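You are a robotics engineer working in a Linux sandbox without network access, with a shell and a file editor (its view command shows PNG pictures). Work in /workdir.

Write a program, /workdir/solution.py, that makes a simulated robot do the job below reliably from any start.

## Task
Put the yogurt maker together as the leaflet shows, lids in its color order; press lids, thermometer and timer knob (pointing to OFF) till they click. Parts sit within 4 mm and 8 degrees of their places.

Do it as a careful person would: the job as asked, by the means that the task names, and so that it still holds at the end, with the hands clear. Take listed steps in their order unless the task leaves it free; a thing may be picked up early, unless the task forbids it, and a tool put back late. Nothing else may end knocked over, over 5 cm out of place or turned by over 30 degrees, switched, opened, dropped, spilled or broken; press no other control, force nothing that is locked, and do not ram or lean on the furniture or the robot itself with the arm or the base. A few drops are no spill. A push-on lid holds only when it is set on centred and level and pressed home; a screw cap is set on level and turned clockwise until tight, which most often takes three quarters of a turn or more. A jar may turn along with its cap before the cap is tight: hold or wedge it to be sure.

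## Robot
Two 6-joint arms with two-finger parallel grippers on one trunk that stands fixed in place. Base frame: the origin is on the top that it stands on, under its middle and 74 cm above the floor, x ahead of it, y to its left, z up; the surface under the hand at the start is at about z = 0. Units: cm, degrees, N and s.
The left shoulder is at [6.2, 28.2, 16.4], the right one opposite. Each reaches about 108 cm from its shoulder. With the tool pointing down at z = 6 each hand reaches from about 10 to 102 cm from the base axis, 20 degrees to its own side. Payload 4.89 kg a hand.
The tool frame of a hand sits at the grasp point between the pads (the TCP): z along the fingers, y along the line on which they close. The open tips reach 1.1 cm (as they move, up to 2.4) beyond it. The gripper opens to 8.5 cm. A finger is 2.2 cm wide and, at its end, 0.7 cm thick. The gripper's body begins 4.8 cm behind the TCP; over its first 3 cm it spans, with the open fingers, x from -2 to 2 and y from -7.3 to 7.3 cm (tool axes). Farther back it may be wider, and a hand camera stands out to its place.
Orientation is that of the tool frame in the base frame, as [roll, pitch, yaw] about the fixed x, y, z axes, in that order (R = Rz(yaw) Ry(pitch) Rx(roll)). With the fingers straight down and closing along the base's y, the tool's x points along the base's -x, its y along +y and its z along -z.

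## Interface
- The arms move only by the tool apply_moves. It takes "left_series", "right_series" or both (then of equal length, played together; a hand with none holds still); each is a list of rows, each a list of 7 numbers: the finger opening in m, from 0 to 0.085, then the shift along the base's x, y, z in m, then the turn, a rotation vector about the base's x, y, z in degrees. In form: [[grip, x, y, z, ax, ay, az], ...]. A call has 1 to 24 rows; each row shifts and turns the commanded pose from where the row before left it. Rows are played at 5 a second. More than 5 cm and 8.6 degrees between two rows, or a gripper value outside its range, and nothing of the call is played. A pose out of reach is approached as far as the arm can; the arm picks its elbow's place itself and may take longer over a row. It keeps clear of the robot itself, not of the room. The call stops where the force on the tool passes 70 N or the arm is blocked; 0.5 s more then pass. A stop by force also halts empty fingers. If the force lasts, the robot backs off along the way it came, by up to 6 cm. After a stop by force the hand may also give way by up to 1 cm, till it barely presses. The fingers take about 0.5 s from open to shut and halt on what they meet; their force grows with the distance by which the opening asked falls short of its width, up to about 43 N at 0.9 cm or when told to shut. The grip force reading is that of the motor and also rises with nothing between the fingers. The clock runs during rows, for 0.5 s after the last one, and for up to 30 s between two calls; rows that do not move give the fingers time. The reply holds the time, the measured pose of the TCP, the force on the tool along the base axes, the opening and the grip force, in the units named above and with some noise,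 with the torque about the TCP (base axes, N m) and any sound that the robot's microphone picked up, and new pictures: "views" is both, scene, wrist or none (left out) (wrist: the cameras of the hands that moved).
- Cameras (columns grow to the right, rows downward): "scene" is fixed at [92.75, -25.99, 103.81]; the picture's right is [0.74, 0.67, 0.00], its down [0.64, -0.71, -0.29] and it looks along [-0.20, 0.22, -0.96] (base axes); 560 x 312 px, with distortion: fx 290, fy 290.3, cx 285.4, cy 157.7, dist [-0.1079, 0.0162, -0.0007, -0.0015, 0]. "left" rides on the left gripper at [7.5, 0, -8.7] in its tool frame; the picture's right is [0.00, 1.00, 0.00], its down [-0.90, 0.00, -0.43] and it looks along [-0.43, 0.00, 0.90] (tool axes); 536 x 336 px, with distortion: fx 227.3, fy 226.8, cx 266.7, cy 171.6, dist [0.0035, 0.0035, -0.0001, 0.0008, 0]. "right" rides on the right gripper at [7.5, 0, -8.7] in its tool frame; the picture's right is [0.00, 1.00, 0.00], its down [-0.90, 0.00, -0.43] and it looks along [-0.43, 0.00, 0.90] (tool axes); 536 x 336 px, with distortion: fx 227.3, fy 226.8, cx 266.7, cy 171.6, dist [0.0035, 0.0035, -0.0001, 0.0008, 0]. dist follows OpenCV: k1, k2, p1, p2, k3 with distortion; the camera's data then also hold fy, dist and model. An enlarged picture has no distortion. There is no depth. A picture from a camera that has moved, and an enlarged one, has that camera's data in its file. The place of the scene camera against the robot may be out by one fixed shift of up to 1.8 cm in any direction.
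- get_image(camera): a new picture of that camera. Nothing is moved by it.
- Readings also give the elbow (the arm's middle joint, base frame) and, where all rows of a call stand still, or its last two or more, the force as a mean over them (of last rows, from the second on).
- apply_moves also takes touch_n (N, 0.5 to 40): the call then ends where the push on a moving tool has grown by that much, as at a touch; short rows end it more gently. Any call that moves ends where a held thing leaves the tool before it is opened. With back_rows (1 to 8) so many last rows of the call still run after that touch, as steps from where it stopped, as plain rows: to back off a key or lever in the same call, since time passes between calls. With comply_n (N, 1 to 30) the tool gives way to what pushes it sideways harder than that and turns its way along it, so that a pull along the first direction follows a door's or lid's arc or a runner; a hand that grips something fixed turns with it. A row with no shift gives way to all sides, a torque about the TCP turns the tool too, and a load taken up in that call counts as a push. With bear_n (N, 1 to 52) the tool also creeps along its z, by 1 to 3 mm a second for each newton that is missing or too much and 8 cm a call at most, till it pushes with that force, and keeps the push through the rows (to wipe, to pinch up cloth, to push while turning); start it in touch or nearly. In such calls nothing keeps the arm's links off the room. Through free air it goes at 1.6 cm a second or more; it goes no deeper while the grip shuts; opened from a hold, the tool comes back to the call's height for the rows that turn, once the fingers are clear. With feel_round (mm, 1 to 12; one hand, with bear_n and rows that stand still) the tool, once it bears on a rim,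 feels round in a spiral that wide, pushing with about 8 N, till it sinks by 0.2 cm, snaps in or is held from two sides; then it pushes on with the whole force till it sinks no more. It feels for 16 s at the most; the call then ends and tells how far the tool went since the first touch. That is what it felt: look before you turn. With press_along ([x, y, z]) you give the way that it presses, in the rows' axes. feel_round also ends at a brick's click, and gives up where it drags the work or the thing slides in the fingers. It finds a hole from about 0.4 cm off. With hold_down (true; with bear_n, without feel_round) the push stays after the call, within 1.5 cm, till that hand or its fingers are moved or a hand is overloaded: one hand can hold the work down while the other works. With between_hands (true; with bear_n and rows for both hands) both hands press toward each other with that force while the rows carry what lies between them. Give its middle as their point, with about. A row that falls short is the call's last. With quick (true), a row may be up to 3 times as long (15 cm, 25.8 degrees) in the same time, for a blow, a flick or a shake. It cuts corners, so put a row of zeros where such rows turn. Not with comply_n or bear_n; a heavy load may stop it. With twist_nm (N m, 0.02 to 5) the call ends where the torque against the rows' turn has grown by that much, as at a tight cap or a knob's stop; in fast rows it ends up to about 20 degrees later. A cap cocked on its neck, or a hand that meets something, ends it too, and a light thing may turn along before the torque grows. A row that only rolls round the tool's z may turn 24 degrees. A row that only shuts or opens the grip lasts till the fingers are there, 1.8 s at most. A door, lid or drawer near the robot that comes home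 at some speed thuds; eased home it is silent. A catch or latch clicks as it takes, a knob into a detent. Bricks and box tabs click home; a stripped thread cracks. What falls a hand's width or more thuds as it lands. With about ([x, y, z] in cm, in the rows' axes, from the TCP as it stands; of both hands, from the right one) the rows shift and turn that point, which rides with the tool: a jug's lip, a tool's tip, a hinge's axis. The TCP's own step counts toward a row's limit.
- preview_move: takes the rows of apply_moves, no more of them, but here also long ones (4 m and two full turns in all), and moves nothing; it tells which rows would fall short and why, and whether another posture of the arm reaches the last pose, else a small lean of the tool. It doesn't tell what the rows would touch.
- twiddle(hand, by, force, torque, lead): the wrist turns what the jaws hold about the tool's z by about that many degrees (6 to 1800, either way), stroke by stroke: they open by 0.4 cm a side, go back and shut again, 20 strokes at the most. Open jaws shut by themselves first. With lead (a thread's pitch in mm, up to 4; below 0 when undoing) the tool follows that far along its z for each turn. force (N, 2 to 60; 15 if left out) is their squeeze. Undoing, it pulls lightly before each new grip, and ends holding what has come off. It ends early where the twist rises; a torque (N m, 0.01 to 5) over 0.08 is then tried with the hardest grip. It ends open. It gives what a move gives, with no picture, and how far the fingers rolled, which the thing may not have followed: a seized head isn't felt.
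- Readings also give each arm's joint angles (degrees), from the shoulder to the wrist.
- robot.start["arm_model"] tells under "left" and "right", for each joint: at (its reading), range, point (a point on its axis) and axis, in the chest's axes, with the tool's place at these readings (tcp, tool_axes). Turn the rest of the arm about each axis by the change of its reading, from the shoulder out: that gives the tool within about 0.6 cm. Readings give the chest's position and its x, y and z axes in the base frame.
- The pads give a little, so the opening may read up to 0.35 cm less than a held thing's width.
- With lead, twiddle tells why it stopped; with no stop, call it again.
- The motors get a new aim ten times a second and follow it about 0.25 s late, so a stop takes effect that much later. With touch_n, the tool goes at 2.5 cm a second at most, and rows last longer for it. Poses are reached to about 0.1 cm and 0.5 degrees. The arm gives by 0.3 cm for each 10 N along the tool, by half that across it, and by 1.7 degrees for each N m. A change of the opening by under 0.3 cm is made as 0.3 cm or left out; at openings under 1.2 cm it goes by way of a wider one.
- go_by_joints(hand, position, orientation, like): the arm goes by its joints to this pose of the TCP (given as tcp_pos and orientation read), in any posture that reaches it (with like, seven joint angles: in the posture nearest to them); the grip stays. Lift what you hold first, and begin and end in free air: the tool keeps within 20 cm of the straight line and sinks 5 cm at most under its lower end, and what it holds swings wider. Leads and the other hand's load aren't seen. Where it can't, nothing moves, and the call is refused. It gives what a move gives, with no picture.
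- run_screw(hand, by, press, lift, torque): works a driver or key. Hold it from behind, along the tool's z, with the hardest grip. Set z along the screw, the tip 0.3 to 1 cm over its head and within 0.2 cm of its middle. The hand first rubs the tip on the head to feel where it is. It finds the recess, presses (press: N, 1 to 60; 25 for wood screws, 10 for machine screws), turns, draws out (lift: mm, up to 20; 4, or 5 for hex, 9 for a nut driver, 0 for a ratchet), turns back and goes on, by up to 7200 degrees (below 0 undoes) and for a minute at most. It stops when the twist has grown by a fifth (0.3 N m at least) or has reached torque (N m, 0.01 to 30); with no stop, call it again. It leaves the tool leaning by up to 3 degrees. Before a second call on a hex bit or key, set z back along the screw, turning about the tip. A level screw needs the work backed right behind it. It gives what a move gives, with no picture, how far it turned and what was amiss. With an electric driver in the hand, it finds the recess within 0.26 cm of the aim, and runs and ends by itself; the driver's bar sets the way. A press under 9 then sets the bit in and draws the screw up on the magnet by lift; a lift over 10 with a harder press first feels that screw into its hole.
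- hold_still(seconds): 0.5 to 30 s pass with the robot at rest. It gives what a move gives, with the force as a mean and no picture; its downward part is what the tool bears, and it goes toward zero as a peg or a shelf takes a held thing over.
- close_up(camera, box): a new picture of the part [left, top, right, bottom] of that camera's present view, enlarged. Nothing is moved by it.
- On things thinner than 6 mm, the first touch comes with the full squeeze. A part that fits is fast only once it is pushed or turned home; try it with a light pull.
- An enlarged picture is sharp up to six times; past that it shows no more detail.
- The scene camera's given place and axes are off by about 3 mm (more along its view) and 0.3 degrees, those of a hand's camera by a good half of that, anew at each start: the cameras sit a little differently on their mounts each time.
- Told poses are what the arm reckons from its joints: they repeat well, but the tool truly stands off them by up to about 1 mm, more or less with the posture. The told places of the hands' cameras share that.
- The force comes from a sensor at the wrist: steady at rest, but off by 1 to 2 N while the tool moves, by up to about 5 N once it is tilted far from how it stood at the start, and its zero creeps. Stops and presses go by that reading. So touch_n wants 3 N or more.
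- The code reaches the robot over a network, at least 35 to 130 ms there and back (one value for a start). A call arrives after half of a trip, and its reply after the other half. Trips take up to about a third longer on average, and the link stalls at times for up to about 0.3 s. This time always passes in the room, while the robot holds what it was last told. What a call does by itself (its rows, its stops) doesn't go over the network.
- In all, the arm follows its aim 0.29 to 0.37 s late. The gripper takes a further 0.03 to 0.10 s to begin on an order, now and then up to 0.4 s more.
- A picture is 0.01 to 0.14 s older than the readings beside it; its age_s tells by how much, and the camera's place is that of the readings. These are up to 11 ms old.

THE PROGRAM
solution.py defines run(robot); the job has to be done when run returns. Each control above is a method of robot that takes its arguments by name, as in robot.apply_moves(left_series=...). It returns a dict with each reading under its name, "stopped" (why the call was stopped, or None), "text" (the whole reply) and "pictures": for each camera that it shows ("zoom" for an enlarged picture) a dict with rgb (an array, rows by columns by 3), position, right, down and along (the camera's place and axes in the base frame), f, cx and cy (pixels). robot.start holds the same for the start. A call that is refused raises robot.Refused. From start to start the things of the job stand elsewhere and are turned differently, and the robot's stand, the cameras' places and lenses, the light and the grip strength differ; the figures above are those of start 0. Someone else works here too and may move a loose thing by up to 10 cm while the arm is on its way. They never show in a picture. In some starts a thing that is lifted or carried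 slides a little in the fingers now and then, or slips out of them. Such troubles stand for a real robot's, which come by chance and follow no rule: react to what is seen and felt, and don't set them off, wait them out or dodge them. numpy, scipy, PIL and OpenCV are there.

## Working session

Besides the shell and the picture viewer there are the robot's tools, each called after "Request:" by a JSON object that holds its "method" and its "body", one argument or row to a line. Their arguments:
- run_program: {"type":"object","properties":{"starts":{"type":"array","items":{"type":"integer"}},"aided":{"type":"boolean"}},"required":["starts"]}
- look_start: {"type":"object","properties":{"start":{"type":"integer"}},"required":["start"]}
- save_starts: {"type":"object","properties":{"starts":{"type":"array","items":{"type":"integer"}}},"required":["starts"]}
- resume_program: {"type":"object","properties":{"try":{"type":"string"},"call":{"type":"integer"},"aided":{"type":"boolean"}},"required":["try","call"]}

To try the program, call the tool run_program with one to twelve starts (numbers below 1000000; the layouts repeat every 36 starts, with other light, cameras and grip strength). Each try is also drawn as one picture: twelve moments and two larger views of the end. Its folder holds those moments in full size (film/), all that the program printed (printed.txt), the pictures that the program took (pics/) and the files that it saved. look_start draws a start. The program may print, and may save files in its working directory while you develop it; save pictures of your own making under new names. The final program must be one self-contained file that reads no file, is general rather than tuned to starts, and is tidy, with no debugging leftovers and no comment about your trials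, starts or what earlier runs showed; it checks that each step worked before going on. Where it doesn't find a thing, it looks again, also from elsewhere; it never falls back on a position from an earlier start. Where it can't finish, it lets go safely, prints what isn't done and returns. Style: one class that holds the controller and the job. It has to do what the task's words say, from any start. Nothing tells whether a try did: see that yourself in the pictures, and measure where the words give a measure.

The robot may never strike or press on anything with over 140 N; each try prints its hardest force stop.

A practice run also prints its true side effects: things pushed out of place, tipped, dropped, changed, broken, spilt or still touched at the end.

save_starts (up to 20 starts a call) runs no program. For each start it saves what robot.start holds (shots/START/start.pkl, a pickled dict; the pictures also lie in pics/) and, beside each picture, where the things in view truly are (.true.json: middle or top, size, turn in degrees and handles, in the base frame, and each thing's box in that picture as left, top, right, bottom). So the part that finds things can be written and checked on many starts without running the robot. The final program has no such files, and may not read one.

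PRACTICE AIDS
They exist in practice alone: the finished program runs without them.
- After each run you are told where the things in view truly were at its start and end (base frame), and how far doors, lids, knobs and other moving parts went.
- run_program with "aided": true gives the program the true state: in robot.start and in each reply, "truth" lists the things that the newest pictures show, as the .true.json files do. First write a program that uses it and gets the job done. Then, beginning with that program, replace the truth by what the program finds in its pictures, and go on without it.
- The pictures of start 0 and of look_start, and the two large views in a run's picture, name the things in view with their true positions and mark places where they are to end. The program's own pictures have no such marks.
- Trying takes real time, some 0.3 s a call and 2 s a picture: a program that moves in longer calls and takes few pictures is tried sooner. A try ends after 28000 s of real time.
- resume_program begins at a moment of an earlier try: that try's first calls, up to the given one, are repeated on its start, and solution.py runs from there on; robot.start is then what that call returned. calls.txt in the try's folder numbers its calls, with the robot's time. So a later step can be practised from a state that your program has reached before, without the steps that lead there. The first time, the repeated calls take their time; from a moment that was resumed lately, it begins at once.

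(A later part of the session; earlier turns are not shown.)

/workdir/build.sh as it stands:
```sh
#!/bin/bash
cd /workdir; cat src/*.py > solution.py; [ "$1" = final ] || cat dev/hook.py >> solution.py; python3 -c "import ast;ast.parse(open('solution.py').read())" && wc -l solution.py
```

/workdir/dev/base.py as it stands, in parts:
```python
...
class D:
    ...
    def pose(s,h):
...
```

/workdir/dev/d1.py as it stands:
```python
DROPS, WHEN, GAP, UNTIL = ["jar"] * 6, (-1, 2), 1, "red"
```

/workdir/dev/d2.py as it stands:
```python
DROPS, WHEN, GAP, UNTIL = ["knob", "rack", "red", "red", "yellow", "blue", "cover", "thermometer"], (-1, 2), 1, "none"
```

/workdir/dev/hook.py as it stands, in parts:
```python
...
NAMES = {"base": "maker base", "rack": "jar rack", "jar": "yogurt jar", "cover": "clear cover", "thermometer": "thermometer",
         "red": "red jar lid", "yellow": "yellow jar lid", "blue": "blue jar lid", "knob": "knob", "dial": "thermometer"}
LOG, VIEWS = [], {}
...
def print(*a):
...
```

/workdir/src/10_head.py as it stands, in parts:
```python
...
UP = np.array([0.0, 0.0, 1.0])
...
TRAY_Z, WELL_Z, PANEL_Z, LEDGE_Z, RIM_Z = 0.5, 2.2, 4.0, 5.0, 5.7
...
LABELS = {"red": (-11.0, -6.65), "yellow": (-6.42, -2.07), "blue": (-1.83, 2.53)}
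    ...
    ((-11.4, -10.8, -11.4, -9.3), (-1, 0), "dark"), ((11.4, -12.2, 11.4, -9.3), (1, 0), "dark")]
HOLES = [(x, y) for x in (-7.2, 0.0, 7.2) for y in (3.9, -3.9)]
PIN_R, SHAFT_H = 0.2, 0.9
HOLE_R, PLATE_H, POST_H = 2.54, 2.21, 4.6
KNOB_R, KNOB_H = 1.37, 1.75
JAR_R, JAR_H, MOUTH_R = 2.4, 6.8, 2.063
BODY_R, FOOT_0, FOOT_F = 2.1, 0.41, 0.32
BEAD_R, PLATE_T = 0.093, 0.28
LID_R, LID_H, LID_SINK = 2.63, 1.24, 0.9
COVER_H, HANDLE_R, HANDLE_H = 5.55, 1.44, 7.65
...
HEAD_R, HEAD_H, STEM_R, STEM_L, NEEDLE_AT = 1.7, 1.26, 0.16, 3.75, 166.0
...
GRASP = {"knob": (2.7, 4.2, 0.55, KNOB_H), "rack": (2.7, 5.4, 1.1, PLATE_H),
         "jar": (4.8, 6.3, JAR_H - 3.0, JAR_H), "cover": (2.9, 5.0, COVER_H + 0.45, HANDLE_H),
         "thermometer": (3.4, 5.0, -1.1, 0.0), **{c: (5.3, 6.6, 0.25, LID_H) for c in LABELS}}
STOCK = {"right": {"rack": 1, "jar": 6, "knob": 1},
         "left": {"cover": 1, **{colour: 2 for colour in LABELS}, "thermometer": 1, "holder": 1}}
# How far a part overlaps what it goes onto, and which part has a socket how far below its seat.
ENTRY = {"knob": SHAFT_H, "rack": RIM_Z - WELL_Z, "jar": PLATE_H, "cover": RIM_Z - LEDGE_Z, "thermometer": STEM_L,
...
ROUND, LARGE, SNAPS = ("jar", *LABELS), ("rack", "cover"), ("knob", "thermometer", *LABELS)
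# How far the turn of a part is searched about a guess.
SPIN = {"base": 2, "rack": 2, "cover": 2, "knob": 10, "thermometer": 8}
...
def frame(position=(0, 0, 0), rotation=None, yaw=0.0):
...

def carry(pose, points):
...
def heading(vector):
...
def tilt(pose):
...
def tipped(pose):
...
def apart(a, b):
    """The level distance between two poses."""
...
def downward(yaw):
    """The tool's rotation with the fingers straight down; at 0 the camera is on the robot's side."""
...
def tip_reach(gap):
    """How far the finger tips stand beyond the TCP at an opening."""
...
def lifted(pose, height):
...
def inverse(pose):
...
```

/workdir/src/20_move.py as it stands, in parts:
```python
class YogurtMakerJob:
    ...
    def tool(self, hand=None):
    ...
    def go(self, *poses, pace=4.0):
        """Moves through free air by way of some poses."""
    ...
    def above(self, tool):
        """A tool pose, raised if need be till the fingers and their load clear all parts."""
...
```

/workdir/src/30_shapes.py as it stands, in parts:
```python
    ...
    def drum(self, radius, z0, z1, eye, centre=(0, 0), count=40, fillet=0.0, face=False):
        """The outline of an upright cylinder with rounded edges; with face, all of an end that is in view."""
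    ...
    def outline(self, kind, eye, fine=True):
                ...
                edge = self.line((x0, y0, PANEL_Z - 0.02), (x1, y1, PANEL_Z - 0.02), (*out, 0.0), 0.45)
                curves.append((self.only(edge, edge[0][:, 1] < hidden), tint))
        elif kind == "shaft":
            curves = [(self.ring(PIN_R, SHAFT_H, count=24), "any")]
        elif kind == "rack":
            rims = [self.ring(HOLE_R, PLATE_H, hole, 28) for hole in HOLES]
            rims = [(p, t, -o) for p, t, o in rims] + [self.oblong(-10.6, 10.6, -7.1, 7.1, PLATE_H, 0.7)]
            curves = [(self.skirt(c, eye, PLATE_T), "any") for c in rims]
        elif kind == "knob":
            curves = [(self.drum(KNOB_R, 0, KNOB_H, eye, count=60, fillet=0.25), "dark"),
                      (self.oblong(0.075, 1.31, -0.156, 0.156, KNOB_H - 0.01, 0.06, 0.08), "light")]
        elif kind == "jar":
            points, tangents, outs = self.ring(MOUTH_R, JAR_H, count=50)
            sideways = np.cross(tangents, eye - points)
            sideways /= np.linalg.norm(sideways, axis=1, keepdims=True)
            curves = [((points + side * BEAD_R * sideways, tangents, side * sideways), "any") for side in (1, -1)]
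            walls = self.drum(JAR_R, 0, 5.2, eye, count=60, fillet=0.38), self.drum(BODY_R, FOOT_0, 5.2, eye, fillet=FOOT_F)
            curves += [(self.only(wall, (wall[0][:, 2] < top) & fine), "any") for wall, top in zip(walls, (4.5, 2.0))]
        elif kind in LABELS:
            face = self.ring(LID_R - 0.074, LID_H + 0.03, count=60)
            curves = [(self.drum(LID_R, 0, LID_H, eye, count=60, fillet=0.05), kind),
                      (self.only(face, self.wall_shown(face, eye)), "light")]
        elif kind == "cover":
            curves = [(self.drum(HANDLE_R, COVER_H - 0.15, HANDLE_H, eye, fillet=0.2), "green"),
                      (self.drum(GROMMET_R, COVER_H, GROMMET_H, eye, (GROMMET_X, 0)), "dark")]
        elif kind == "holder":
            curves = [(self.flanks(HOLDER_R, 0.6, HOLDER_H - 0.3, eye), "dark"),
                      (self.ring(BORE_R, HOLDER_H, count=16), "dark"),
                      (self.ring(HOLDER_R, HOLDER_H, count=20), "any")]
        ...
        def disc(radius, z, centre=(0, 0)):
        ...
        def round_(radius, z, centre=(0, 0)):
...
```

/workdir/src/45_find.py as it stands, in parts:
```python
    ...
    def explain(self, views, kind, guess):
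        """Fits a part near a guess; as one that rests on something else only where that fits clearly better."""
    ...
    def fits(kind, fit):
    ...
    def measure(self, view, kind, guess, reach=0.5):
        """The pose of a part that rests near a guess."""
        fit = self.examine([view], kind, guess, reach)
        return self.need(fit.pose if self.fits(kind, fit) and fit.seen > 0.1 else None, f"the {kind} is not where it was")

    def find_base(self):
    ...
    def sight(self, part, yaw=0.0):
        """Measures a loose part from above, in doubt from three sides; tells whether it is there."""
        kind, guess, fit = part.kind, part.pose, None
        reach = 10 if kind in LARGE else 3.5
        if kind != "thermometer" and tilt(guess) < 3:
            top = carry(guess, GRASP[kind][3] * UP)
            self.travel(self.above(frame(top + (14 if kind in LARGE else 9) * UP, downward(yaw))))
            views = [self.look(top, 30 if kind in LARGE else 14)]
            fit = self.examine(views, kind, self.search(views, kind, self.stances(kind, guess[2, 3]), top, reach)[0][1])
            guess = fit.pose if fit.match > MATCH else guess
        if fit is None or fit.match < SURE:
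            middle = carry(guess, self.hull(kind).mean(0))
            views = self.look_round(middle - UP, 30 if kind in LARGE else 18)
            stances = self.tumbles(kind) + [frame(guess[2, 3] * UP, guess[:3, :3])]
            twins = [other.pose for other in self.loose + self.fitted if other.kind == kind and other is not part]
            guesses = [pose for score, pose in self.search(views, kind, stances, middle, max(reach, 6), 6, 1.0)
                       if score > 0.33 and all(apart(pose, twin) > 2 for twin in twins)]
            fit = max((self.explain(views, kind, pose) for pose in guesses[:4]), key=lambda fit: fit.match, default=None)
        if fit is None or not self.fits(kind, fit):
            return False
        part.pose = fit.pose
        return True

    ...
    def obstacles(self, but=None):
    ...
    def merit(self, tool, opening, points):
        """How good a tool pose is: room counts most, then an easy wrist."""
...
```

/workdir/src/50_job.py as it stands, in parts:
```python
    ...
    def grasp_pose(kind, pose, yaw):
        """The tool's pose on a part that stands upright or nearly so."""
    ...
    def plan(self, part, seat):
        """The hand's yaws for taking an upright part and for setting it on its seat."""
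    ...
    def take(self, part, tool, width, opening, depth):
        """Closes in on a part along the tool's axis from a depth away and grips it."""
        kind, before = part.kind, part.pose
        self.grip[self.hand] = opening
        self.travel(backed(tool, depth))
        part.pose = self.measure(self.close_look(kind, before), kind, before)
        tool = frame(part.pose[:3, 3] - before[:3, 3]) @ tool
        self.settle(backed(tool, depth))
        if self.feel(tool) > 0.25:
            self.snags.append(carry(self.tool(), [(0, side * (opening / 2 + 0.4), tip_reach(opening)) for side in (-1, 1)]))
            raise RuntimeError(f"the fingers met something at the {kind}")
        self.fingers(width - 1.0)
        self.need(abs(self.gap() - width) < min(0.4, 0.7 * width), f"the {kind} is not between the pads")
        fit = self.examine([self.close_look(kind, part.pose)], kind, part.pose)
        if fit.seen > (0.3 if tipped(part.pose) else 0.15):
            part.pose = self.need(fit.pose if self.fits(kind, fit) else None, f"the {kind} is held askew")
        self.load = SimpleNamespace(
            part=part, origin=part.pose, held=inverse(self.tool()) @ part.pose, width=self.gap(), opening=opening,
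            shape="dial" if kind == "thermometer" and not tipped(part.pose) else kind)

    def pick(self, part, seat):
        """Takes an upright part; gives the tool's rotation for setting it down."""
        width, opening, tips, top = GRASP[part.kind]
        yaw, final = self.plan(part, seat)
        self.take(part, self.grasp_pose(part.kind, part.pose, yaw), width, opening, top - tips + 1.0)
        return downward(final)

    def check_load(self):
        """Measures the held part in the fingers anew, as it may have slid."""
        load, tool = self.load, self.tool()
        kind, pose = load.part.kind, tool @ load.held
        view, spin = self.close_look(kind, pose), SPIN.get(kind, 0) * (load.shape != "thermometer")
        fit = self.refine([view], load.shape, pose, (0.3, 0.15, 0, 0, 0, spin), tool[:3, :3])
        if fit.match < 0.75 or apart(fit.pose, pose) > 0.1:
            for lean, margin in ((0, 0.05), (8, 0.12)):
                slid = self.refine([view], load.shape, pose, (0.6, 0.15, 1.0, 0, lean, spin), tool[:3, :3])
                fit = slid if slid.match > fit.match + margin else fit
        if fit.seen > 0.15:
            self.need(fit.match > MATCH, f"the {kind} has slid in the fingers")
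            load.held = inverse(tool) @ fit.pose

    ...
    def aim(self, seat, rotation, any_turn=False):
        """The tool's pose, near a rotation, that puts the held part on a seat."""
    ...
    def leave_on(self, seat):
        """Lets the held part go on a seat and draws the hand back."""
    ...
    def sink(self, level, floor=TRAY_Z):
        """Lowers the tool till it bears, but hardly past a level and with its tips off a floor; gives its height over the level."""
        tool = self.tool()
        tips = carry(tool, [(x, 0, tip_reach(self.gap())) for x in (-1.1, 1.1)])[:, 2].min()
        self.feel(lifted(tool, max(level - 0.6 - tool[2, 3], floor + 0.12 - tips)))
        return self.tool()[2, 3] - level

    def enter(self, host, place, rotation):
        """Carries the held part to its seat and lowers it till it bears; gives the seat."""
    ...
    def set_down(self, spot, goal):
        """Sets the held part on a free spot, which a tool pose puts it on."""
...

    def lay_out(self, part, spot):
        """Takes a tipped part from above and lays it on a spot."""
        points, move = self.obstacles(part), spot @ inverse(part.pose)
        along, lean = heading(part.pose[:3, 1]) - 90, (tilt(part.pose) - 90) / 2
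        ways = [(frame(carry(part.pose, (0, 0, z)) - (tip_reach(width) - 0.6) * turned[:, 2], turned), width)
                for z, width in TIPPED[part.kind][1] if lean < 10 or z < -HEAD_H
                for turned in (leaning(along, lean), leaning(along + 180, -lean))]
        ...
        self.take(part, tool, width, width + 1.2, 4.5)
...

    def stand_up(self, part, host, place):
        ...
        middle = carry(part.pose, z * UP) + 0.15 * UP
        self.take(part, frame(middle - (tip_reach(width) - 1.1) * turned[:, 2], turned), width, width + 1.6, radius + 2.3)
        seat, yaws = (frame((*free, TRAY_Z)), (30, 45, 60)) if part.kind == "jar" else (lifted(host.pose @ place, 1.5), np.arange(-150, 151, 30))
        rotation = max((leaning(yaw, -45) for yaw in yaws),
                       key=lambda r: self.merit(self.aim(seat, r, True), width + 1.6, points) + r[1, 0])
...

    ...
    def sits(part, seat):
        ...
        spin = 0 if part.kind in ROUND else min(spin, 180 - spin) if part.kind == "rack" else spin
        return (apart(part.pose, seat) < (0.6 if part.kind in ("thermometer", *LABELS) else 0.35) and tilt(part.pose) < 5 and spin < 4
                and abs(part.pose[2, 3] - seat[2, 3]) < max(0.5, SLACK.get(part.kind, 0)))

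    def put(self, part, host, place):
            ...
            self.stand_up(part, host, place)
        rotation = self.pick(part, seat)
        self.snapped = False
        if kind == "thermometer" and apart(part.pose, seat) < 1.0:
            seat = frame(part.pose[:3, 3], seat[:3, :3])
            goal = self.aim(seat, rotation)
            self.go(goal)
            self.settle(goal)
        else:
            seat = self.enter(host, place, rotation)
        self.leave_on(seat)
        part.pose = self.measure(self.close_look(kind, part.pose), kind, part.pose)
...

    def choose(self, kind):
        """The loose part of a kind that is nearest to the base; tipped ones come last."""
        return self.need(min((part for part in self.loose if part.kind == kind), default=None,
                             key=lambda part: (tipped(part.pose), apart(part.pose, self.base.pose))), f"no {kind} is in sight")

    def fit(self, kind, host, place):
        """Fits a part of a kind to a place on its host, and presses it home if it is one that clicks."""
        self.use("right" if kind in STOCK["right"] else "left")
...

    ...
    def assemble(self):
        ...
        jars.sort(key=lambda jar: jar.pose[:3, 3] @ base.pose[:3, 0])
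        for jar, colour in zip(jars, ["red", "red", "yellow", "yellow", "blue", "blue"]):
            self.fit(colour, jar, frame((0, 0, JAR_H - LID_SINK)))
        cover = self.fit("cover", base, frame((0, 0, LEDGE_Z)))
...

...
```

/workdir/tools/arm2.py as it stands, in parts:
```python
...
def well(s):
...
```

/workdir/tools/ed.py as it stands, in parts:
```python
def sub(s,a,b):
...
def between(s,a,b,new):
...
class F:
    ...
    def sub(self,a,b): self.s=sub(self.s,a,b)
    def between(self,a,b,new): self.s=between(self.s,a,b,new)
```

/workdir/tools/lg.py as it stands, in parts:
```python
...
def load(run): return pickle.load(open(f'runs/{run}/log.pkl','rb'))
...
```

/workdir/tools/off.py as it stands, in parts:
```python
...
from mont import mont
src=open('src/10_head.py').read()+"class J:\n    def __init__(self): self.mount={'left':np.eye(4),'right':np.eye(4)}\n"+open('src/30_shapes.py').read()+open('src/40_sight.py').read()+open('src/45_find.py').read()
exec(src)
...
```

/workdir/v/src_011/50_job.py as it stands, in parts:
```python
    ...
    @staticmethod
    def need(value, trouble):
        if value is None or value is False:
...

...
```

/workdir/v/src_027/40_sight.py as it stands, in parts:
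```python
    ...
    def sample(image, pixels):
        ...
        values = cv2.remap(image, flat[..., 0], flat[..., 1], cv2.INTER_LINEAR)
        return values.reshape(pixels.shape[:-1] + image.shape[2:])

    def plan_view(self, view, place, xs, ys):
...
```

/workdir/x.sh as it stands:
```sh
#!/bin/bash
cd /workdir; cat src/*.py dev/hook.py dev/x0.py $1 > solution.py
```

View /workdir/start0/pics/000_scene.png

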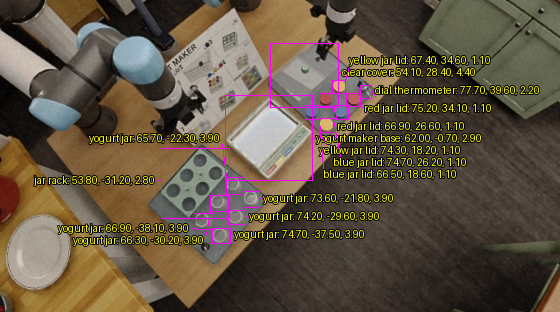

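```bash
cd /workdir && python3 -c "
import pickle
d=pickle.load(open('v/leaflets.pkl','rb')); print(type(d), len(d)); print(list(d.items())[:3] if isinstance(d,dict) else d[:3])
"; cat tools/leaf.py | head -60
```

```text
<class 'dict'> 36
[(0, array([[ 26.69257029, -22.40621836,  25.52754394],
       [ 26.77686601,  19.63562062,  25.51202827],
       [ 42.66113853,  19.59458412,   0.61629339],
       [ 42.57684281, -22.44725486,   0.63180906]])), (1, array([[ 17.06472845, -32.67426965,  25.30468278],
       [ 17.13278125,   9.36760147,  25.30108465],
       [ 33.02092662,   9.33975299,   0.40780295],
       [ 32.95287382, -32.70211813,   0.41140108]])), (2, array([[ 23.38738885, -27.2807872 ,  25.17185143],
       [ 23.47961295,  14.76103735,  25.1644549 ],
       [ 39.35417296,  14.72183342,   0.26252284],
       [ 39.26194885, -27.31999113,   0.26991937]]))]
import cv2,glob,sys,numpy as np
sift=cv2.SIFT_create(contrastThreshold=0.01)
def feats(im):
    g=cv2.resize(cv2.cvtColor(im,cv2.COLOR_BGR2GRAY),None,fx=3,fy=3,interpolation=cv2.INTER_CUBIC); return sift.detectAndCompute(g,None)
ref=cv2.imread('runs/022_start17/film/00_0s.png'); m=np.zeros(ref.shape[:2],np.uint8)
Q=np.float32([[212,28],[392,20],[388,128],[232,140]])
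k0,d0=feats(ref); keep=[i for i,k in enumerate(k0) if cv2.pointPolygonTest(Q,(k.pt[0]/3,k.pt[1]/3),False)>0]
k0=[k0[i] for i in keep]; d0=d0[keep]
def corners(f):
    k,d=feats(cv2.imread(f)); M=[a for a,b in cv2.BFMatcher().knnMatch(d0,d,k=2) if a.distance<.8*b.distance]
    if len(M)<8: return None
    H,inl=cv2.findHomography(np.float32([k0[a.queryIdx].pt for a in M])/3,np.float32([k[a.trainIdx].pt for a in M])/3,cv2.RANSAC,1.0)
    return cv2.perspectiveTransform(Q[None],H)[0] if H is not None and inl.sum()>25 else None
for r in sys.argv[1:]:
    f=sorted(glob.glob(r+'/film/*.png')); C=[corners(x) for x in f]; ok=[c for c in C if c is not None]
    print(r[5:], ' '.join('-' if c is None else f"{np.linalg.norm((c-ok[0])[2:],axis=1).max()/3.9:.1f}" for c in C))
```

```bash
cd /workdir && cat > tools/leafmont.py <<'E'
import pickle,cv2,numpy as np,json,glob
L=pickle.load(open('v/leaflets.pkl','rb')); tiles=[]
for s,Q in sorted(L.items()):
    st=pickle.load(open(f'shots/{s}/start.pkl','rb')); p=st['pictures']['scene']
    R=np.stack([p['right'],p['down'],p['along']]); l=(Q-np.array(p['position']))@R.T
    K=np.array([[p['f'],0,p['cx']],[0,p.get('fy',p['f']),p['cy']],[0,0,1]])
    u,v=np.meshgrid(np.linspace(0,1,252),np.linspace(0,1,176))
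    P=Q[0]+u[...,None]*(Q[1]-Q[0])+v[...,None]*(Q[3]-Q[0])
    l=(P.reshape(-1,3)-np.array(p['position']))@R.T
    px=cv2.projectPoints(l,np.zeros(3),np.zeros(3),K,np.array(p['dist'],float))[0].reshape(176,252,2).astype(np.float32)
    t=cv2.remap(np.asarray(p['rgb'])[...,::-1].copy(),px[...,0],px[...,1],cv2.INTER_CUBIC)
    cv2.putText(t,str(s),(2,172),0,.5,(0,0,255),1); tiles.append(t)
cv2.imwrite('v/a.png',np.vstack([np.hstack(tiles[i:i+6]) for i in range(0,36,6)]))
E
python3 tools/leafmont.py
```

```text
(no output)
```

View /workdir/v/a.png

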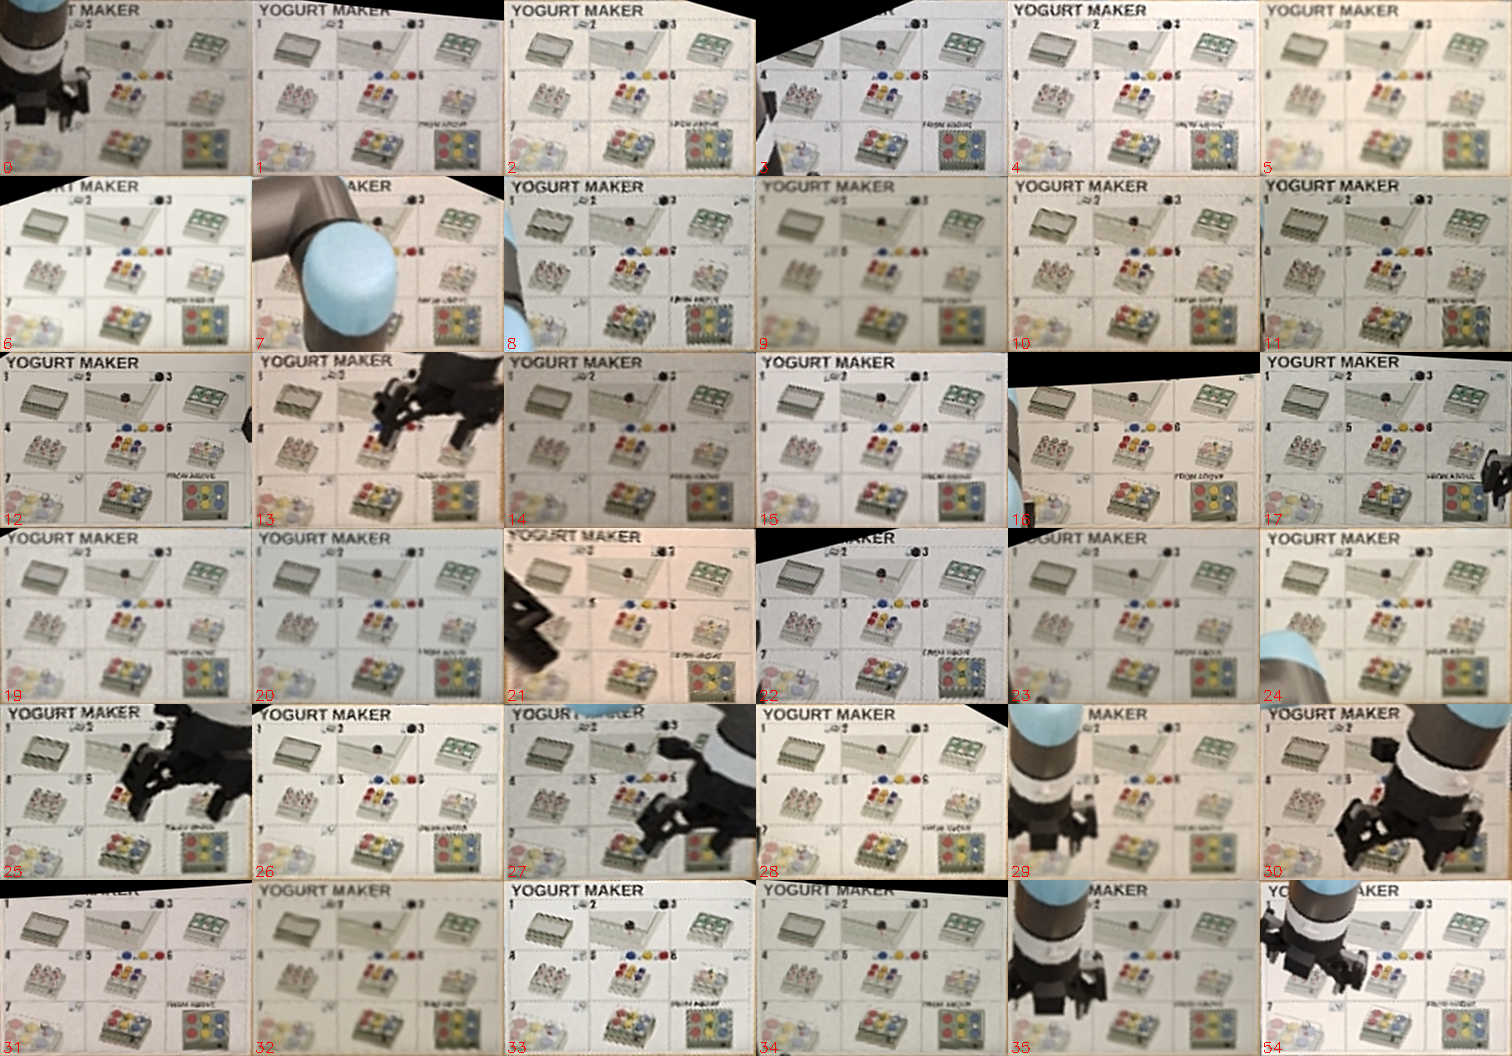

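```bash
cd /workdir && cp -r src v/src_031 && cat tools/ed.py && cat > /tmp/e1.py <<'E'
exec(open('tools/ed.py').read())
with F('src/10_head.py') as f:
    f.sub('''HOLES = [''', '''LIDS = {colour + " lid": colour for colour in LABELS}
HOLES = [''')
    f.sub('''HOLE_R, PLATE_H, POST_H = 2.54, 2.21, 4.6
''', '''HOLE_R, PLATE_H, PLATE_T, POST_H = 2.54, 2.21, 0.28, 4.6
''')
    f.sub('''JAR_R, JAR_H, MOUTH_R = 2.4, 6.8, 2.063
BODY_R, FOOT_0, FOOT_F = 2.1, 0.41, 0.32
BEAD_R, PLATE_T = 0.093, 0.28
''', '''JAR_R, JAR_H, MOUTH_R, LIP_R, HOLLOW_R, BOTTOM_T = 2.4, 6.8, 2.063, 0.093, 2.1, 0.41
''')
    f.sub('''**{c: (5.3, 6.6, 0.25, LID_H) for c in LABELS}}''', '''**dict.fromkeys(LIDS, (5.3, 6.6, 0.25, LID_H))}''')
    f.sub('''**{colour: 2 for colour in LABELS}, "thermometer"''', '''**dict.fromkeys(LIDS, 2), "thermometer"''')
    f.between('# How far a part overlaps what', '# How far the turn of a part', '''# How far a part overlaps what it goes onto.
ENTRY = {"knob": SHAFT_H, "rack": RIM_Z - WELL_Z, "jar": PLATE_H, "cover": RIM_Z - LEDGE_Z, "thermometer": STEM_L,
         **dict.fromkeys(LIDS, 1.0)}
# How far above its seat a part may come to rest, where that is not 0.5.
SLACK = {"cover": 0.25, "thermometer": 2.9}
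# The parts that have a socket, and how far below their seat that is.
SOCKET = {"knob": ("shaft", 0.0), "thermometer": ("grommet", HEAD_H)}
ROUND, LARGE, SNAPS = ("jar", *LIDS), ("rack", "cover"), ("knob", "thermometer", *LIDS)
''')
with F('src/30_shapes.py') as f:
    f.sub('side * BEAD_R', 'side * LIP_R')
    f.sub('''            walls = self.drum(JAR_R, 0, 5.2, eye, count=60, fillet=0.38), self.drum(BODY_R, FOOT_0, 5.2, eye, fillet=FOOT_F)
''', '''            walls = (self.drum(JAR_R, 0, 5.2, eye, count=60, fillet=0.38),
                     self.drum(HOLLOW_R, BOTTOM_T, 5.2, eye, fillet=0.32))
''')
    f.sub('''        elif kind in LABELS:
''', '''        elif kind in LIDS:
''')
    f.sub('count=60, fillet=0.05), kind),', 'count=60, fillet=0.05), LIDS[kind]),')
    f.sub('''        if kind in LABELS:
            return [(disc(LID_R, LID_H), kind, 1), (round_(LID_R - 0.35, LID_H), kind, 1),
                    (round_(LID_R + 0.9, LID_H), kind, -1)]''', '''        if kind in LIDS:
            return [(disc(LID_R, LID_H), LIDS[kind], 1), (round_(LID_R - 0.35, LID_H), LIDS[kind], 1),
                    (round_(LID_R + 0.9, LID_H), LIDS[kind], -1)]''')
with F('src/40_sight.py') as f:
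    f.sub('''        if kind in LABELS:
            profiles[tints == kind] *= 130 / (profiles[tints == kind].mean(2, keepdims=True) + 15)''', '''        if kind in LIDS:
            coloured = tints == LIDS[kind]
            profiles[coloured] *= 130 / (profiles[coloured].mean(2, keepdims=True) + 15)''')
with F('src/45_find.py') as f:
    f.sub('''        return self.need(fit.pose if self.fits(kind, fit) and fit.seen > 0.1 else None, f"the {kind} is not where it was")
''', '''        self.need(self.fits(kind, fit) and fit.seen > 0.1, f"the {kind} is not where it was")
        return fit.pose
''')
    f.sub('''            fit = max((self.explain(views, kind, pose) for pose in guesses[:4]), key=lambda fit: fit.match, default=None)
''', '''            fits = [self.explain(views, kind, pose) for pose in guesses[:4]]
            fit = max(fits, key=lambda fit: fit.match, default=None)
''')
with F('src/10_head.py') as f:
    f.between('    def need(value, trouble):', 'return value\n', '''    def need(condition, trouble):
        if not condition:
            raise RuntimeError(trouble)
''')
    f.sub('return value\n', '')
with F('src/50_job.py') as f:
    f.sub('''            self.snags.append(carry(self.tool(), [(0, side * (opening / 2 + 0.4), tip_reach(opening)) for side in (-1, 1)]))
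''', '''            tips = [(0, side * (opening / 2 + 0.4), tip_reach(opening)) for side in (-1, 1)]
            self.snags.append(carry(self.tool(), tips))
''')
    f.sub('''            part.pose = self.need(fit.pose if self.fits(kind, fit) else None, f"the {kind} is held askew")
''', '''            self.need(self.fits(kind, fit), f"the {kind} is held askew")
            part.pose = fit.pose
''')
    f.between('    def pick(self, part, seat):', '    def check_load', '''    def pick(self, part, yaw):
        """Takes an upright part from above."""
        width, opening, tips, top = GRASP[part.kind]
        self.take(part, self.grasp_pose(part.kind, part.pose, yaw), width, opening, top - tips + 1.0)

''')
    f.sub('''        """Lowers the tool till it bears, but hardly past a level and with its tips off a floor; gives its height over the level."""
''', '''        """Lowers the tool till it bears, hardly past a level and clear of a floor; gives its height over the level."""
''')
    f.sub('''    def lay_out(self, part, spot):''', '''    def free_knob(self, knob, yaw):
        """Where the fingers have no room at a yaw, takes the knob by other lobes and sets it in the empty well."""
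        points = self.obstacles(knob)

        def room(angle):
            return self.merit(self.grasp_pose("knob", knob.pose, angle), GRASP["knob"][1], points)

        best = max(yaw + np.arange(0, 360, 30), key=room)
        if room(yaw) < -0.5 and room(best) > room(yaw) + 1:
            self.pick(knob, best)
            spot = frame(carry(self.base.pose, WELL_Z * UP), yaw=heading(knob.pose[:3, 0]))
            self.set_down(spot, spot @ inverse(self.load.held))

    def lay_out(self, part, spot):''')
    f.sub('''        self.take(part, frame(middle - (tip_reach(width) - 1.1) * turned[:, 2], turned), width, width + 1.6, radius + 2.3)
        seat, yaws = (frame((*free, TRAY_Z)), (30, 45, 60)) if part.kind == "jar" else (lifted(host.pose @ place, 1.5), np.arange(-150, 151, 30))
''', '''        tool = frame(middle - (tip_reach(width) - 1.1) * turned[:, 2], turned)
        self.take(part, tool, width, width + 1.6, radius + 2.3)
        if part.kind == "jar":
            seat, yaws = frame((*free, TRAY_Z)), (30, 45, 60)
        else:
            seat, yaws = lifted(host.pose @ place, 1.5), np.arange(-150, 151, 30)
''')
    f.sub('''        return (apart(part.pose, seat) < (0.6 if part.kind in ("thermometer", *LABELS) else 0.35) and tilt(part.pose) < 5 and spin < 4
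''', '''        play = 0.6 if part.kind in ("thermometer", *LIDS) else 0.35
        return (apart(part.pose, seat) < play and tilt(part.pose) < 5 and spin < 4
''')
    f.sub('''        rotation = self.pick(part, seat)
        self.snapped = False
''', '''        if kind == "knob":
            self.free_knob(part, self.plan(part, seat)[0])
        taking, setting = self.plan(part, seat)
        self.pick(part, taking)
        self.snapped = False
''')
    f.sub('goal = self.aim(seat, rotation)\n            self.go(goal)', 'goal = self.aim(seat, downward(setting))\n            self.go(goal)')
    f.sub('seat = self.enter(host, place, rotation)\n        self.leave_on(seat)', 'seat = self.enter(host, place, downward(setting))\n        self.leave_on(seat)')
    f.between('        return self.need(min((part for part in self.loose', '\n    def fit(', '''        parts = [part for part in self.loose if part.kind == kind]
        self.need(parts, f"no {kind} is in sight")
        return min(parts, key=lambda part: (tipped(part.pose), apart(part.pose, self.base.pose)))
''')
    f.sub('''        for jar, colour in zip(jars, ["red", "red", "yellow", "yellow", "blue", "blue"]):
            self.fit(colour, jar,''', '''        for jar, lid in zip(jars, [lid for lid in LIDS for _ in range(2)]):
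            self.fit(lid, jar,''')
with F('dev/hook.py') as f:
    f.sub('"red": "red jar lid", "yellow": "yellow jar lid", "blue": "blue jar lid"', '"red lid": "red jar lid", "yellow lid": "yellow jar lid", "blue lid": "blue jar lid"')
E
python3 /tmp/e1.py && sed -i 's/"red"/"red lid"/g; s/"yellow"/"yellow lid"/g; s/"blue"/"blue lid"/g' dev/d1.py dev/d2.py && cat dev/d1.py && ./build.sh && grep -n "LABELS" src/*.py | cut -c1-150; awk 'length>120{print FILENAME": "FNR": "length}' src/*.py; grep -n "= self.need\|return self.need" src/*.py; tail -12 src/10_head.py
```

```text
def sub(s,a,b):
    assert s.count(a)==1,(s.count(a),a); return s.replace(a,b)
def between(s,a,b,new):
    i=s.index(a); k=s.index(b,i); return s[:i]+new+s[k:]
class F:
    def __init__(self,p): self.p=p
    def __enter__(self): self.s=open(self.p).read(); return self
    def __exit__(self,t,*a):
        if t is None: open(self.p,'w').write(self.s)
    def sub(self,a,b): self.s=sub(self.s,a,b)
    def between(self,a,b,new): self.s=between(self.s,a,b,new)
src/50_job.py: 40: 124
src/50_job.py: 133: 132
src/50_job.py: 204: 122
src/50_job.py: 205: 145
src/50_job.py: 222: 134
src/50_job.py: 248: 127
src/50_job.py:46:            part.pose = self.need(fit.pose if self.fits(kind, fit) else None, f"the {kind} is held askew")
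src/50_job.py:247:        return self.need(min((part for part in self.loose if part.kind == kind), default=None,
def backed(tool, distance):
    return tool @ frame((0, 0, -distance))


def nudged(pose, step, axes, pivot):
    """A pose after a step of shift and turn, given in some axes, about a pivot."""
    spin = Rotation.from_rotvec(axes @ step[3:], degrees=True).as_matrix()
    return frame(pivot + axes @ step[:3] - spin @ pivot, spin) @ pose


def inverse(pose):
    return np.linalg.inv(pose)Traceback (most recent call last):
  File "/tmp/e1.py", line 54, in <module>
        f.between('    def need(value, trouble):', 'return value\n', '''    def need(condition, trouble):
        ~~~~~~~~~^^^^^^^^^^^^^^^^^^^^^^^^^^^^^^^^^^^^^^^^^^^^^^^^^^^^^^^^^^^^^^^^^^^^^^^^^^^^^^^^^^^^^^^^
            if not condition:
            ^^^^^^^^^^^^^^^^^
                raise RuntimeError(trouble)
                ^^^^^^^^^^^^^^^^^^^^^^^^^^^
    ''')
    ^^^^
  File "<string>", line 11, in between
  File "<string>", line 4, in between
ValueError: substring not found
```

```bash
cd /workdir && cp v/src_031/*.py src/ && python3 - <<'E'
s=open('/tmp/e1.py').read()
s=s.replace("""with F('src/10_head.py') as f:
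    f.between('    def need(""","""with F('src/20_move.py') as f:
    f.between('    def need(""")
s=s.replace("""'return value\\n', '''    def need(condition""","""'        return value\\n', '''    def need(condition""").replace("f.sub('return value\\n', '')","f.sub('        return value\\n', '')")
open('/tmp/e1.py','w').write(s)
E
python3 /tmp/e1.py && sed -i 's/"red"/"red lid"/g; s/"yellow"/"yellow lid"/g; s/"blue"/"blue lid"/g' dev/d1.py dev/d2.py && cat dev/d1.py && ./build.sh && grep -n "LABELS" src/*.py | cut -c1-150; awk 'length>120{print FILENAME": "FNR": "length}' src/*.py; grep -n "= self.need\|return self.need" src/*.py; sed -n 1,26p src/20_move.py
```

```text
DROPS, WHEN, GAP, UNTIL = ["jar"] * 6, (-1, 2), 1, "red lid"
1296 solution.py
src/10_head.py:25:LABELS = {"red": (-11.0, -6.65), "yellow": (-6.42, -2.07), "blue": (-1.83, 2.53)}
src/10_head.py:26:PANEL_EDGES = [((a + 0.3, -10.9, b - 0.3, -10.9), (0, 1), colour) for colour, (a, b) in LABELS.items()] + [
src/10_head.py:30:LIDS = {colour + " lid": colour for colour in LABELS}
src/30_shapes.py:128:                             for colour, (a, b) in LABELS.items()]


class YogurtMakerJob:
    """Controller and job. A step that fails raises RuntimeError and is tried again."""

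    def __init__(self, robot):
        self.robot, self.reply, self.hand = robot, robot.start, "right"
        self.grip = {hand: 8.5 for hand in SIDE}
        self.mount = {hand: np.eye(4) for hand in SIDE}
        self.lens = {hand: self.make_view(hand, robot.start["pictures"][hand], self.tool(hand), 8.5) for hand in SIDE}
        self.base = SimpleNamespace(kind="base", pose=frame((57, 0, 0)))
        self.loose, self.fitted, self.emptied = [], [], {hand: [] for hand in SIDE}
        self.vantages = {hand: cycle(VANTAGES) for hand in SIDE}
        self.load, self.snapped, self.snags = None, False, []

    @staticmethod
    def need(condition, trouble):
        if not condition:
            raise RuntimeError(trouble)

    # ---------------------------------------------------------------- moving

    def tool(self, hand=None):
        hand = hand or self.hand
        return frame(self.reply[hand + "_tcp_pos"], turn("xyz", self.reply[hand + "_orientation"]))
```

```bash
cd /workdir && echo 'DROPS, WHEN, GAP, UNTIL = ["knob"], (-1, 2), 1, "rack"' > dev/d3.py && ./x.sh "dev/slip.py dev/d3.py" && grep -c . solution.py
```

```text
1184
```

Request:
{"method": "run_program", "body": {
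  "starts": [25],
  "aided": true
}}

```text
start 25: the program ran to its end; ended at 178 s after 93 calls; force stops 0; side effects: none; picture: runs/032_start25/film.png
truly, at the start (base frame, cm): yogurt maker base middle [53.5, 3.6, 2.9], turned 88.0 degrees; jar rack middle [43.8, -28.5, 2.8], turned 86.0 degrees; yogurt jar middle [64.7, -31.3, 3.9], turned 90.0 degrees; yogurt jar middle [56.8, -31.3, 3.9], turned 90.0 degrees; yogurt jar middle [64.7, -23.4, 3.9], turned 90.0 degrees; yogurt jar middle [56.8, -23.4, 3.9], turned 90.0 degrees; yogurt jar middle [64.7, -15.5, 3.9], turned 90.0 degrees; yogurt jar middle [56.8, -15.5, 3.9], turned 90.0 degrees; clear cover middle [44.3, 32.0, 4.4], turned 90.0 degrees; red jar lid middle [57.2, 31.0, 1.1], turned 90.0 degrees; red jar lid middle [65.0, 39.0, 1.1], turned 90.0 degrees; yellow jar lid middle [65.0, 23.0, 1.1], turned 90.0 degrees; yellow jar lid middle [57.2, 39.0, 1.1], turned 90.0 degrees; blue jar lid middle [65.0, 31.0, 1.1], turned 90.0 degrees; blue jar lid middle [57.6, 22.2, 1.1], turned -24.0 degrees; dial thermometer middle [62.3, 45.8, 3.4], turned 90.0 degrees
truly, at the end (base frame, cm): yogurt maker base middle [53.5, 3.6, 2.9], turned 88.0 degrees; jar rack middle [43.8, -28.5, 2.8], turned 86.0 degrees; yogurt jar middle [64.7, -31.3, 3.9], turned 90.0 degrees; yogurt jar middle [56.8, -31.3, 3.9], turned 91.0 degrees; yogurt jar middle [64.7, -23.4, 3.9], turned 90.0 degrees; yogurt jar middle [56.8, -23.4, 3.9], turned 90.0 degrees; yogurt jar middle [64.7, -15.5, 3.9], turned 90.0 degrees; yogurt jar middle [56.8, -15.5, 3.9], turned 90.0 degrees; clear cover middle [44.3, 32.0, 4.4], turned 90.0 degrees; red jar lid middle [57.2, 31.0, 1.1], turned 90.0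 degrees; red jar lid middle [65.0, 39.0, 1.1], turned 90.0 degrees; yellow jar lid middle [65.0, 23.0, 1.1], turned 90.0 degrees; yellow jar lid middle [57.2, 39.0, 1.1], turned 90.0 degrees; blue jar lid middle [65.0, 31.0, 1.1], turned 90.0 degrees; blue jar lid middle [57.6, 22.2, 1.1], turned -24.0 degrees; dial thermometer middle [62.3, 45.8, 3.4], turned 90.0 degrees
HEARD c44 94.1 ['heard: thud']
STAGED drop of knob c44
Trying again: the knob slipped out of the fingers
SPIRAL c76 ["right joints allow a turn about the tool's z of: [150.0, -190.0]", 'the right tool went since the first touch: [-0.1, -0.03, 0.02]', 'stopped in row 3 (right hand): it sank and bears again, or is held from two sides; the commanded pose is now the measured one']
STOP c76 151.8 stopped in row 3 (right hand): it sank and bears again, or is held from two sides; the commanded pose is now the measured one
Not finished: practice ends here. Not fitted: rack, jar, jar, jar, jar, jar, jar, cover, red lid, red lid, yellow lid, yellow lid, blue lid, blue lid, thermometer.
```

```bash
cd /workdir && grep -v "search-" runs/032_start25/log.txt | cut -c1-190 | sed -n 5,60p
```

```text
  #10 c27 survey jar at [ 64.75 -15.37   0.5 ] yaw 0.0 tilt 0.0 m0.80 s0.74 err [0.05 0.13 0.  ] yaw -90.0 truetilt 0
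  #10 c27 survey jar at [ 64.72 -15.39   0.71] yaw 0.0 tilt 1.0 m0.78 s0.74 err [-0.04  0.14  0.21] yaw -90.0 truetilt 0
  #10 c27 survey jar at [ 58.17 -37.72   2.9 ] yaw -179.9 tilt 90.0 m0.30 s0.89 err [-2.03 -6.43 -1.  ] yaw 90.1 truetilt 0
  #10 c27 survey jar at [ 58.18 -38.34   2.14] yaw 1.3 tilt 93.9 m0.35 s0.91 err [-2.01 -6.99 -1.99] yaw -88.7 truetilt 0
  #10 c27 survey jar at [ 51.57 -37.73   2.9 ] yaw 0.2 tilt 90.0 m0.23 s0.94 err [-1.83 -6.42 -1.  ] yaw -89.8 truetilt 0
  #10 c27 survey jar at [ 51.84 -38.25   2.48] yaw 178.8 tilt 99.6 m0.31 s0.92 err [-1.61 -7.   -1.99] yaw 88.8 truetilt 0
  #10 c27 survey jar at [ 51.19 -18.1    2.9 ] yaw 90.5 tilt 90.0 m0.41 s0.74 err [-5.64  0.8  -1.  ] yaw 0.5 truetilt 0
  #10 c27 survey jar at [ 51.27 -17.95   2.24] yaw 89.6 tilt 86.1 m0.45 s0.74 err [-5.52  0.95 -1.43] yaw -0.4 truetilt 0
  #10 c27 survey jar at [ 34.22 -30.86   2.9 ] yaw 111.3 tilt 90.0 m0.17 s0.98 err [-23.81   3.61  -1.  ] yaw 21.3 truetilt 0
  #10 c27 survey jar at [ 34.45 -29.48   2.4 ] yaw 108.3 tilt 83.9 m0.31 s0.93 err [-23.28  -2.83  -1.14] yaw 18.3 truetilt 0
  #10 c27 survey jar at [ 35.65 -23.38   2.9 ] yaw -142.5 tilt 90.0 m0.17 s0.93 err [-23.85  -2.05  -1.  ] yaw 127.5 truetilt 0
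  #10 c27 survey jar at [ 35.58 -23.4    3.5 ] yaw 36.7 tilt 98.8 m0.23 s0.94 err [-23.91  -2.01  -0.92] yaw -53.3 truetilt 0
  #10 c27 survey jar at [ 43.83 -14.69   2.9 ] yaw -171.7 tilt 90.0 m0.36 s0.83 err [-16.34   0.32  -1.  ] yaw 98.3 truetilt 0
  #10 c27 survey jar at [ 43.38 -14.43   1.53] yaw -172.2 tilt 77.1 m0.52 s0.89 err [-16.72   0.74  -1.62] yaw 97.8 truetilt 0
  #10 c27 survey jar at [ 48.2  -43.43   2.9 ] yaw -0.3 tilt 90.0 m0.22 s0.88 err [ -5.2  -12.15  -1.  ] yaw -90.3 truetilt 0
  #10 c27 survey jar at [ 48.3  -42.88   2.38] yaw -7.2 tilt 89.7 m0.21 s0.96 err [ -5.11 -11.29  -1.51] yaw -97.2 truetilt 0
  #11 c29 sight jar at [ 64.75 -15.39   0.5 ] yaw 0.0 tilt 0.0 m0.88 s1.00 err [0.05 0.11 0.  ] yaw -90.0 truetilt 0
  #12 c31 sight knob at [ 62.34 -37.92   0.5 ] yaw -20.4 tilt 0.0 m0.99 s1.00 
TAKE knob c31 t=73.9 yaw 85 lean 0 room 1.96
  #13 c34 take knob at [ 62.33 -37.95   0.5 ] yaw -20.0 tilt 0.0 m0.91 s1.00 
  #14 c42 take knob at [ 62.34 -37.98   0.5 ] yaw -19.3 tilt 0.0 m0.81 s0.69 
  gap 2.72 held [ 0.   -0.03  2.92]
HEARD c44 94.1 ['heard: thud']
STAGED drop of knob c44
Trying again: the knob slipped out of the fingers
  #17 c56 sight knob at [ 62.52 -35.31   0.5 ] yaw -24.8 tilt 0.0 m1.00 s1.00 
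TAKE knob c56 t=119.0 yaw 80 lean 0 room -0.57
  #18 c59 take knob at [ 62.5  -35.38   0.5 ] yaw -24.0 tilt 0.0 m0.88 s1.00 
  #19 c64 take knob at [ 62.5  -35.42   0.5 ] yaw -23.2 tilt 0.0 m0.76 s0.70 
  gap 2.72 held [ 0.02 -0.02  2.98]
  #20 c67 check_load knob at [65.87 11.48  9.38] yaw -94.4 tilt 0.4 m0.95 s0.73 
  #20 c67 check_load knob at [66.03 11.5   9.15] yaw -93.9 tilt 0.4 m0.99 s0.76 
  #20 c67 check_load knob at [66.01 11.5   9.17] yaw -94.8 tilt 1.3 m1.00 s0.75 
  load [ 0.02  0.12 -0.  ] [-0.   0.   1.7] gap 2.72
  #21 c68 find_seat base at [51.38  3.78  0.  ] yaw 87.5 tilt 0.0 m0.99 s0.56 err [ 0.03  0.09 -0.05] yaw -0.5 truetilt 0
  #22 c69 find_seat shaft at [62.46 10.73  4.  ] yaw -92.5 tilt 0.0 m1.00 s1.00 
  #23 c72 check_load knob at [62.41 10.76  5.56] yaw -92.1 tilt 0.1 m0.98 s0.74 
  load [-0.    0.03  0.  ] [ 0.   -0.   -0.13] gap 2.72
  c75 sink left 0.73 F [0.0, 0.0, -0.5] T [0.02, 0.04, -0.01]
SPIRAL c76 ["right joints allow a turn about the tool's z of: [150.0, -190.0]", 'the right tool went since the first touch: [-0.1, -0.03, 0.02]', 'stopped in row 3 (right hand): it sank and 
STOP c76 151.8 stopped in row 3 (right hand): it sank and bears again, or is held from two sides; the commanded pose is now the measured one
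  c77 sink left 0.19 F [0.6, -0.1, 1.0] T [0.03, 0.05, 0.01]
  #24 c80 put knob at [62.4  10.68  4.19] yaw -92.6 tilt 0.0 m0.98 s1.00 
  c83 feel in press left 0.60 F [0.1, -0.2, 1.1]
  HEARD 169.2 ['heard: snap']
  c91 press peak 26.1 dz -0.34 snapped True
DONE knob c91 t=171.6 in base [  7.37 -10.71   3.85]
Not finished: practice ends here. Not fitted: rack, jar, jar, jar, jar, jar, jar, cover, red lid, red lid, yellow lid, yellow lid, blue lid, blue lid, thermometer.
```

```bash
cd /workdir && cat > dev/d4.py <<'E'
DROPS, WHEN, GAP, UNTIL = [], (-1, 2), 1, "rack"
_Job3 = YogurtMakerJob
class YogurtMakerJob(_Job3):
    def free_knob(self, knob, yaw):
        self.snags.append(carry(self.grasp_pose("knob", knob.pose, yaw), [(0, 3.0, -3.0)]))
        super().free_knob(knob, yaw); self.snags = []
E
./x.sh "dev/slip.py dev/d4.py"
```

```text
(no output)
```

Request:
{"method": "run_program", "body": {
  "starts": [24],
  "aided": true
}}

```text
start 24: the program ran to its end; ended at 159 s after 82 calls; force stops 0; side effects: none; picture: runs/033_start24/film.png
truly, at the start (base frame, cm): yogurt maker base middle [48.8, -2.3, 2.9], turned -179.0 degrees; jar rack middle [39.3, -28.5, 2.8], turned 90.0 degrees; yogurt jar middle [59.7, -36.3, 3.9], turned 90.0 degrees; yogurt jar middle [51.8, -36.3, 3.9], turned 90.0 degrees; yogurt jar middle [59.7, -28.4, 3.9], turned 90.0 degrees; yogurt jar middle [51.8, -28.4, 3.9], turned 90.0 degrees; yogurt jar middle [59.7, -20.5, 3.9], turned 90.0 degrees; yogurt jar middle [51.8, -20.5, 3.9], turned 90.0 degrees; clear cover middle [39.3, 27.0, 4.4], turned 90.0 degrees; red jar lid middle [52.2, 26.0, 1.1], turned 90.0 degrees; red jar lid middle [60.0, 34.0, 1.1], turned 90.0 degrees; yellow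 jar lid middle [60.0, 18.0, 1.1], turned 90.0 degrees; yellow jar lid middle [52.2, 34.0, 1.1], turned 90.0 degrees; blue jar lid middle [60.0, 26.0, 1.1], turned 90.0 degrees; blue jar lid middle [52.2, 18.0, 1.1], turned 90.0 degrees; dial thermometer middle [57.3, 40.8, 3.4], turned 90.0 degrees
truly, at the end (base frame, cm): yogurt maker base middle [48.8, -2.3, 2.9], turned -179.0 degrees; jar rack middle [39.3, -28.5, 2.8], turned 90.0 degrees; yogurt jar middle [59.7, -36.3, 3.9], turned 90.0 degrees; yogurt jar middle [51.8, -36.3, 3.9], turned 90.0 degrees; yogurt jar middle [59.7, -28.4, 3.9], turned 90.0 degrees; yogurt jar middle [51.8, -28.4, 3.9], turned 90.0 degrees; yogurt jar middle [59.7, -20.5, 3.9], turned 90.0 degrees; yogurt jar middle [51.8, -20.5, 3.9], turned 90.0 degrees; clear cover middle [39.3, 27.0, 4.4], turned 90.0 degrees; red jar lid middle [52.2, 26.0, 1.1], turned 90.0 degrees; red jar lid middle [60.0, 34.0, 1.1], turned 90.0 degrees; yellow jar lid middle [60.0, 18.0, 1.1], turned 90.0 degrees; yellow jar lid middle [52.2, 34.0, 1.1], turned 90.0 degrees; blue jar lid middle [60.0, 26.0, 1.1], turned 90.0 degrees; blue jar lid middle [52.2, 18.0, 1.1], turned 90.0 degrees; dial thermometer middle [57.3, 40.8, 3.4], turned 90.0 degrees
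Not finished: practice ends here. Not fitted: rack, jar, jar, jar, jar, jar, jar, cover, red lid, red lid, yellow lid, yellow lid, blue lid, blue lid, thermometer.
```

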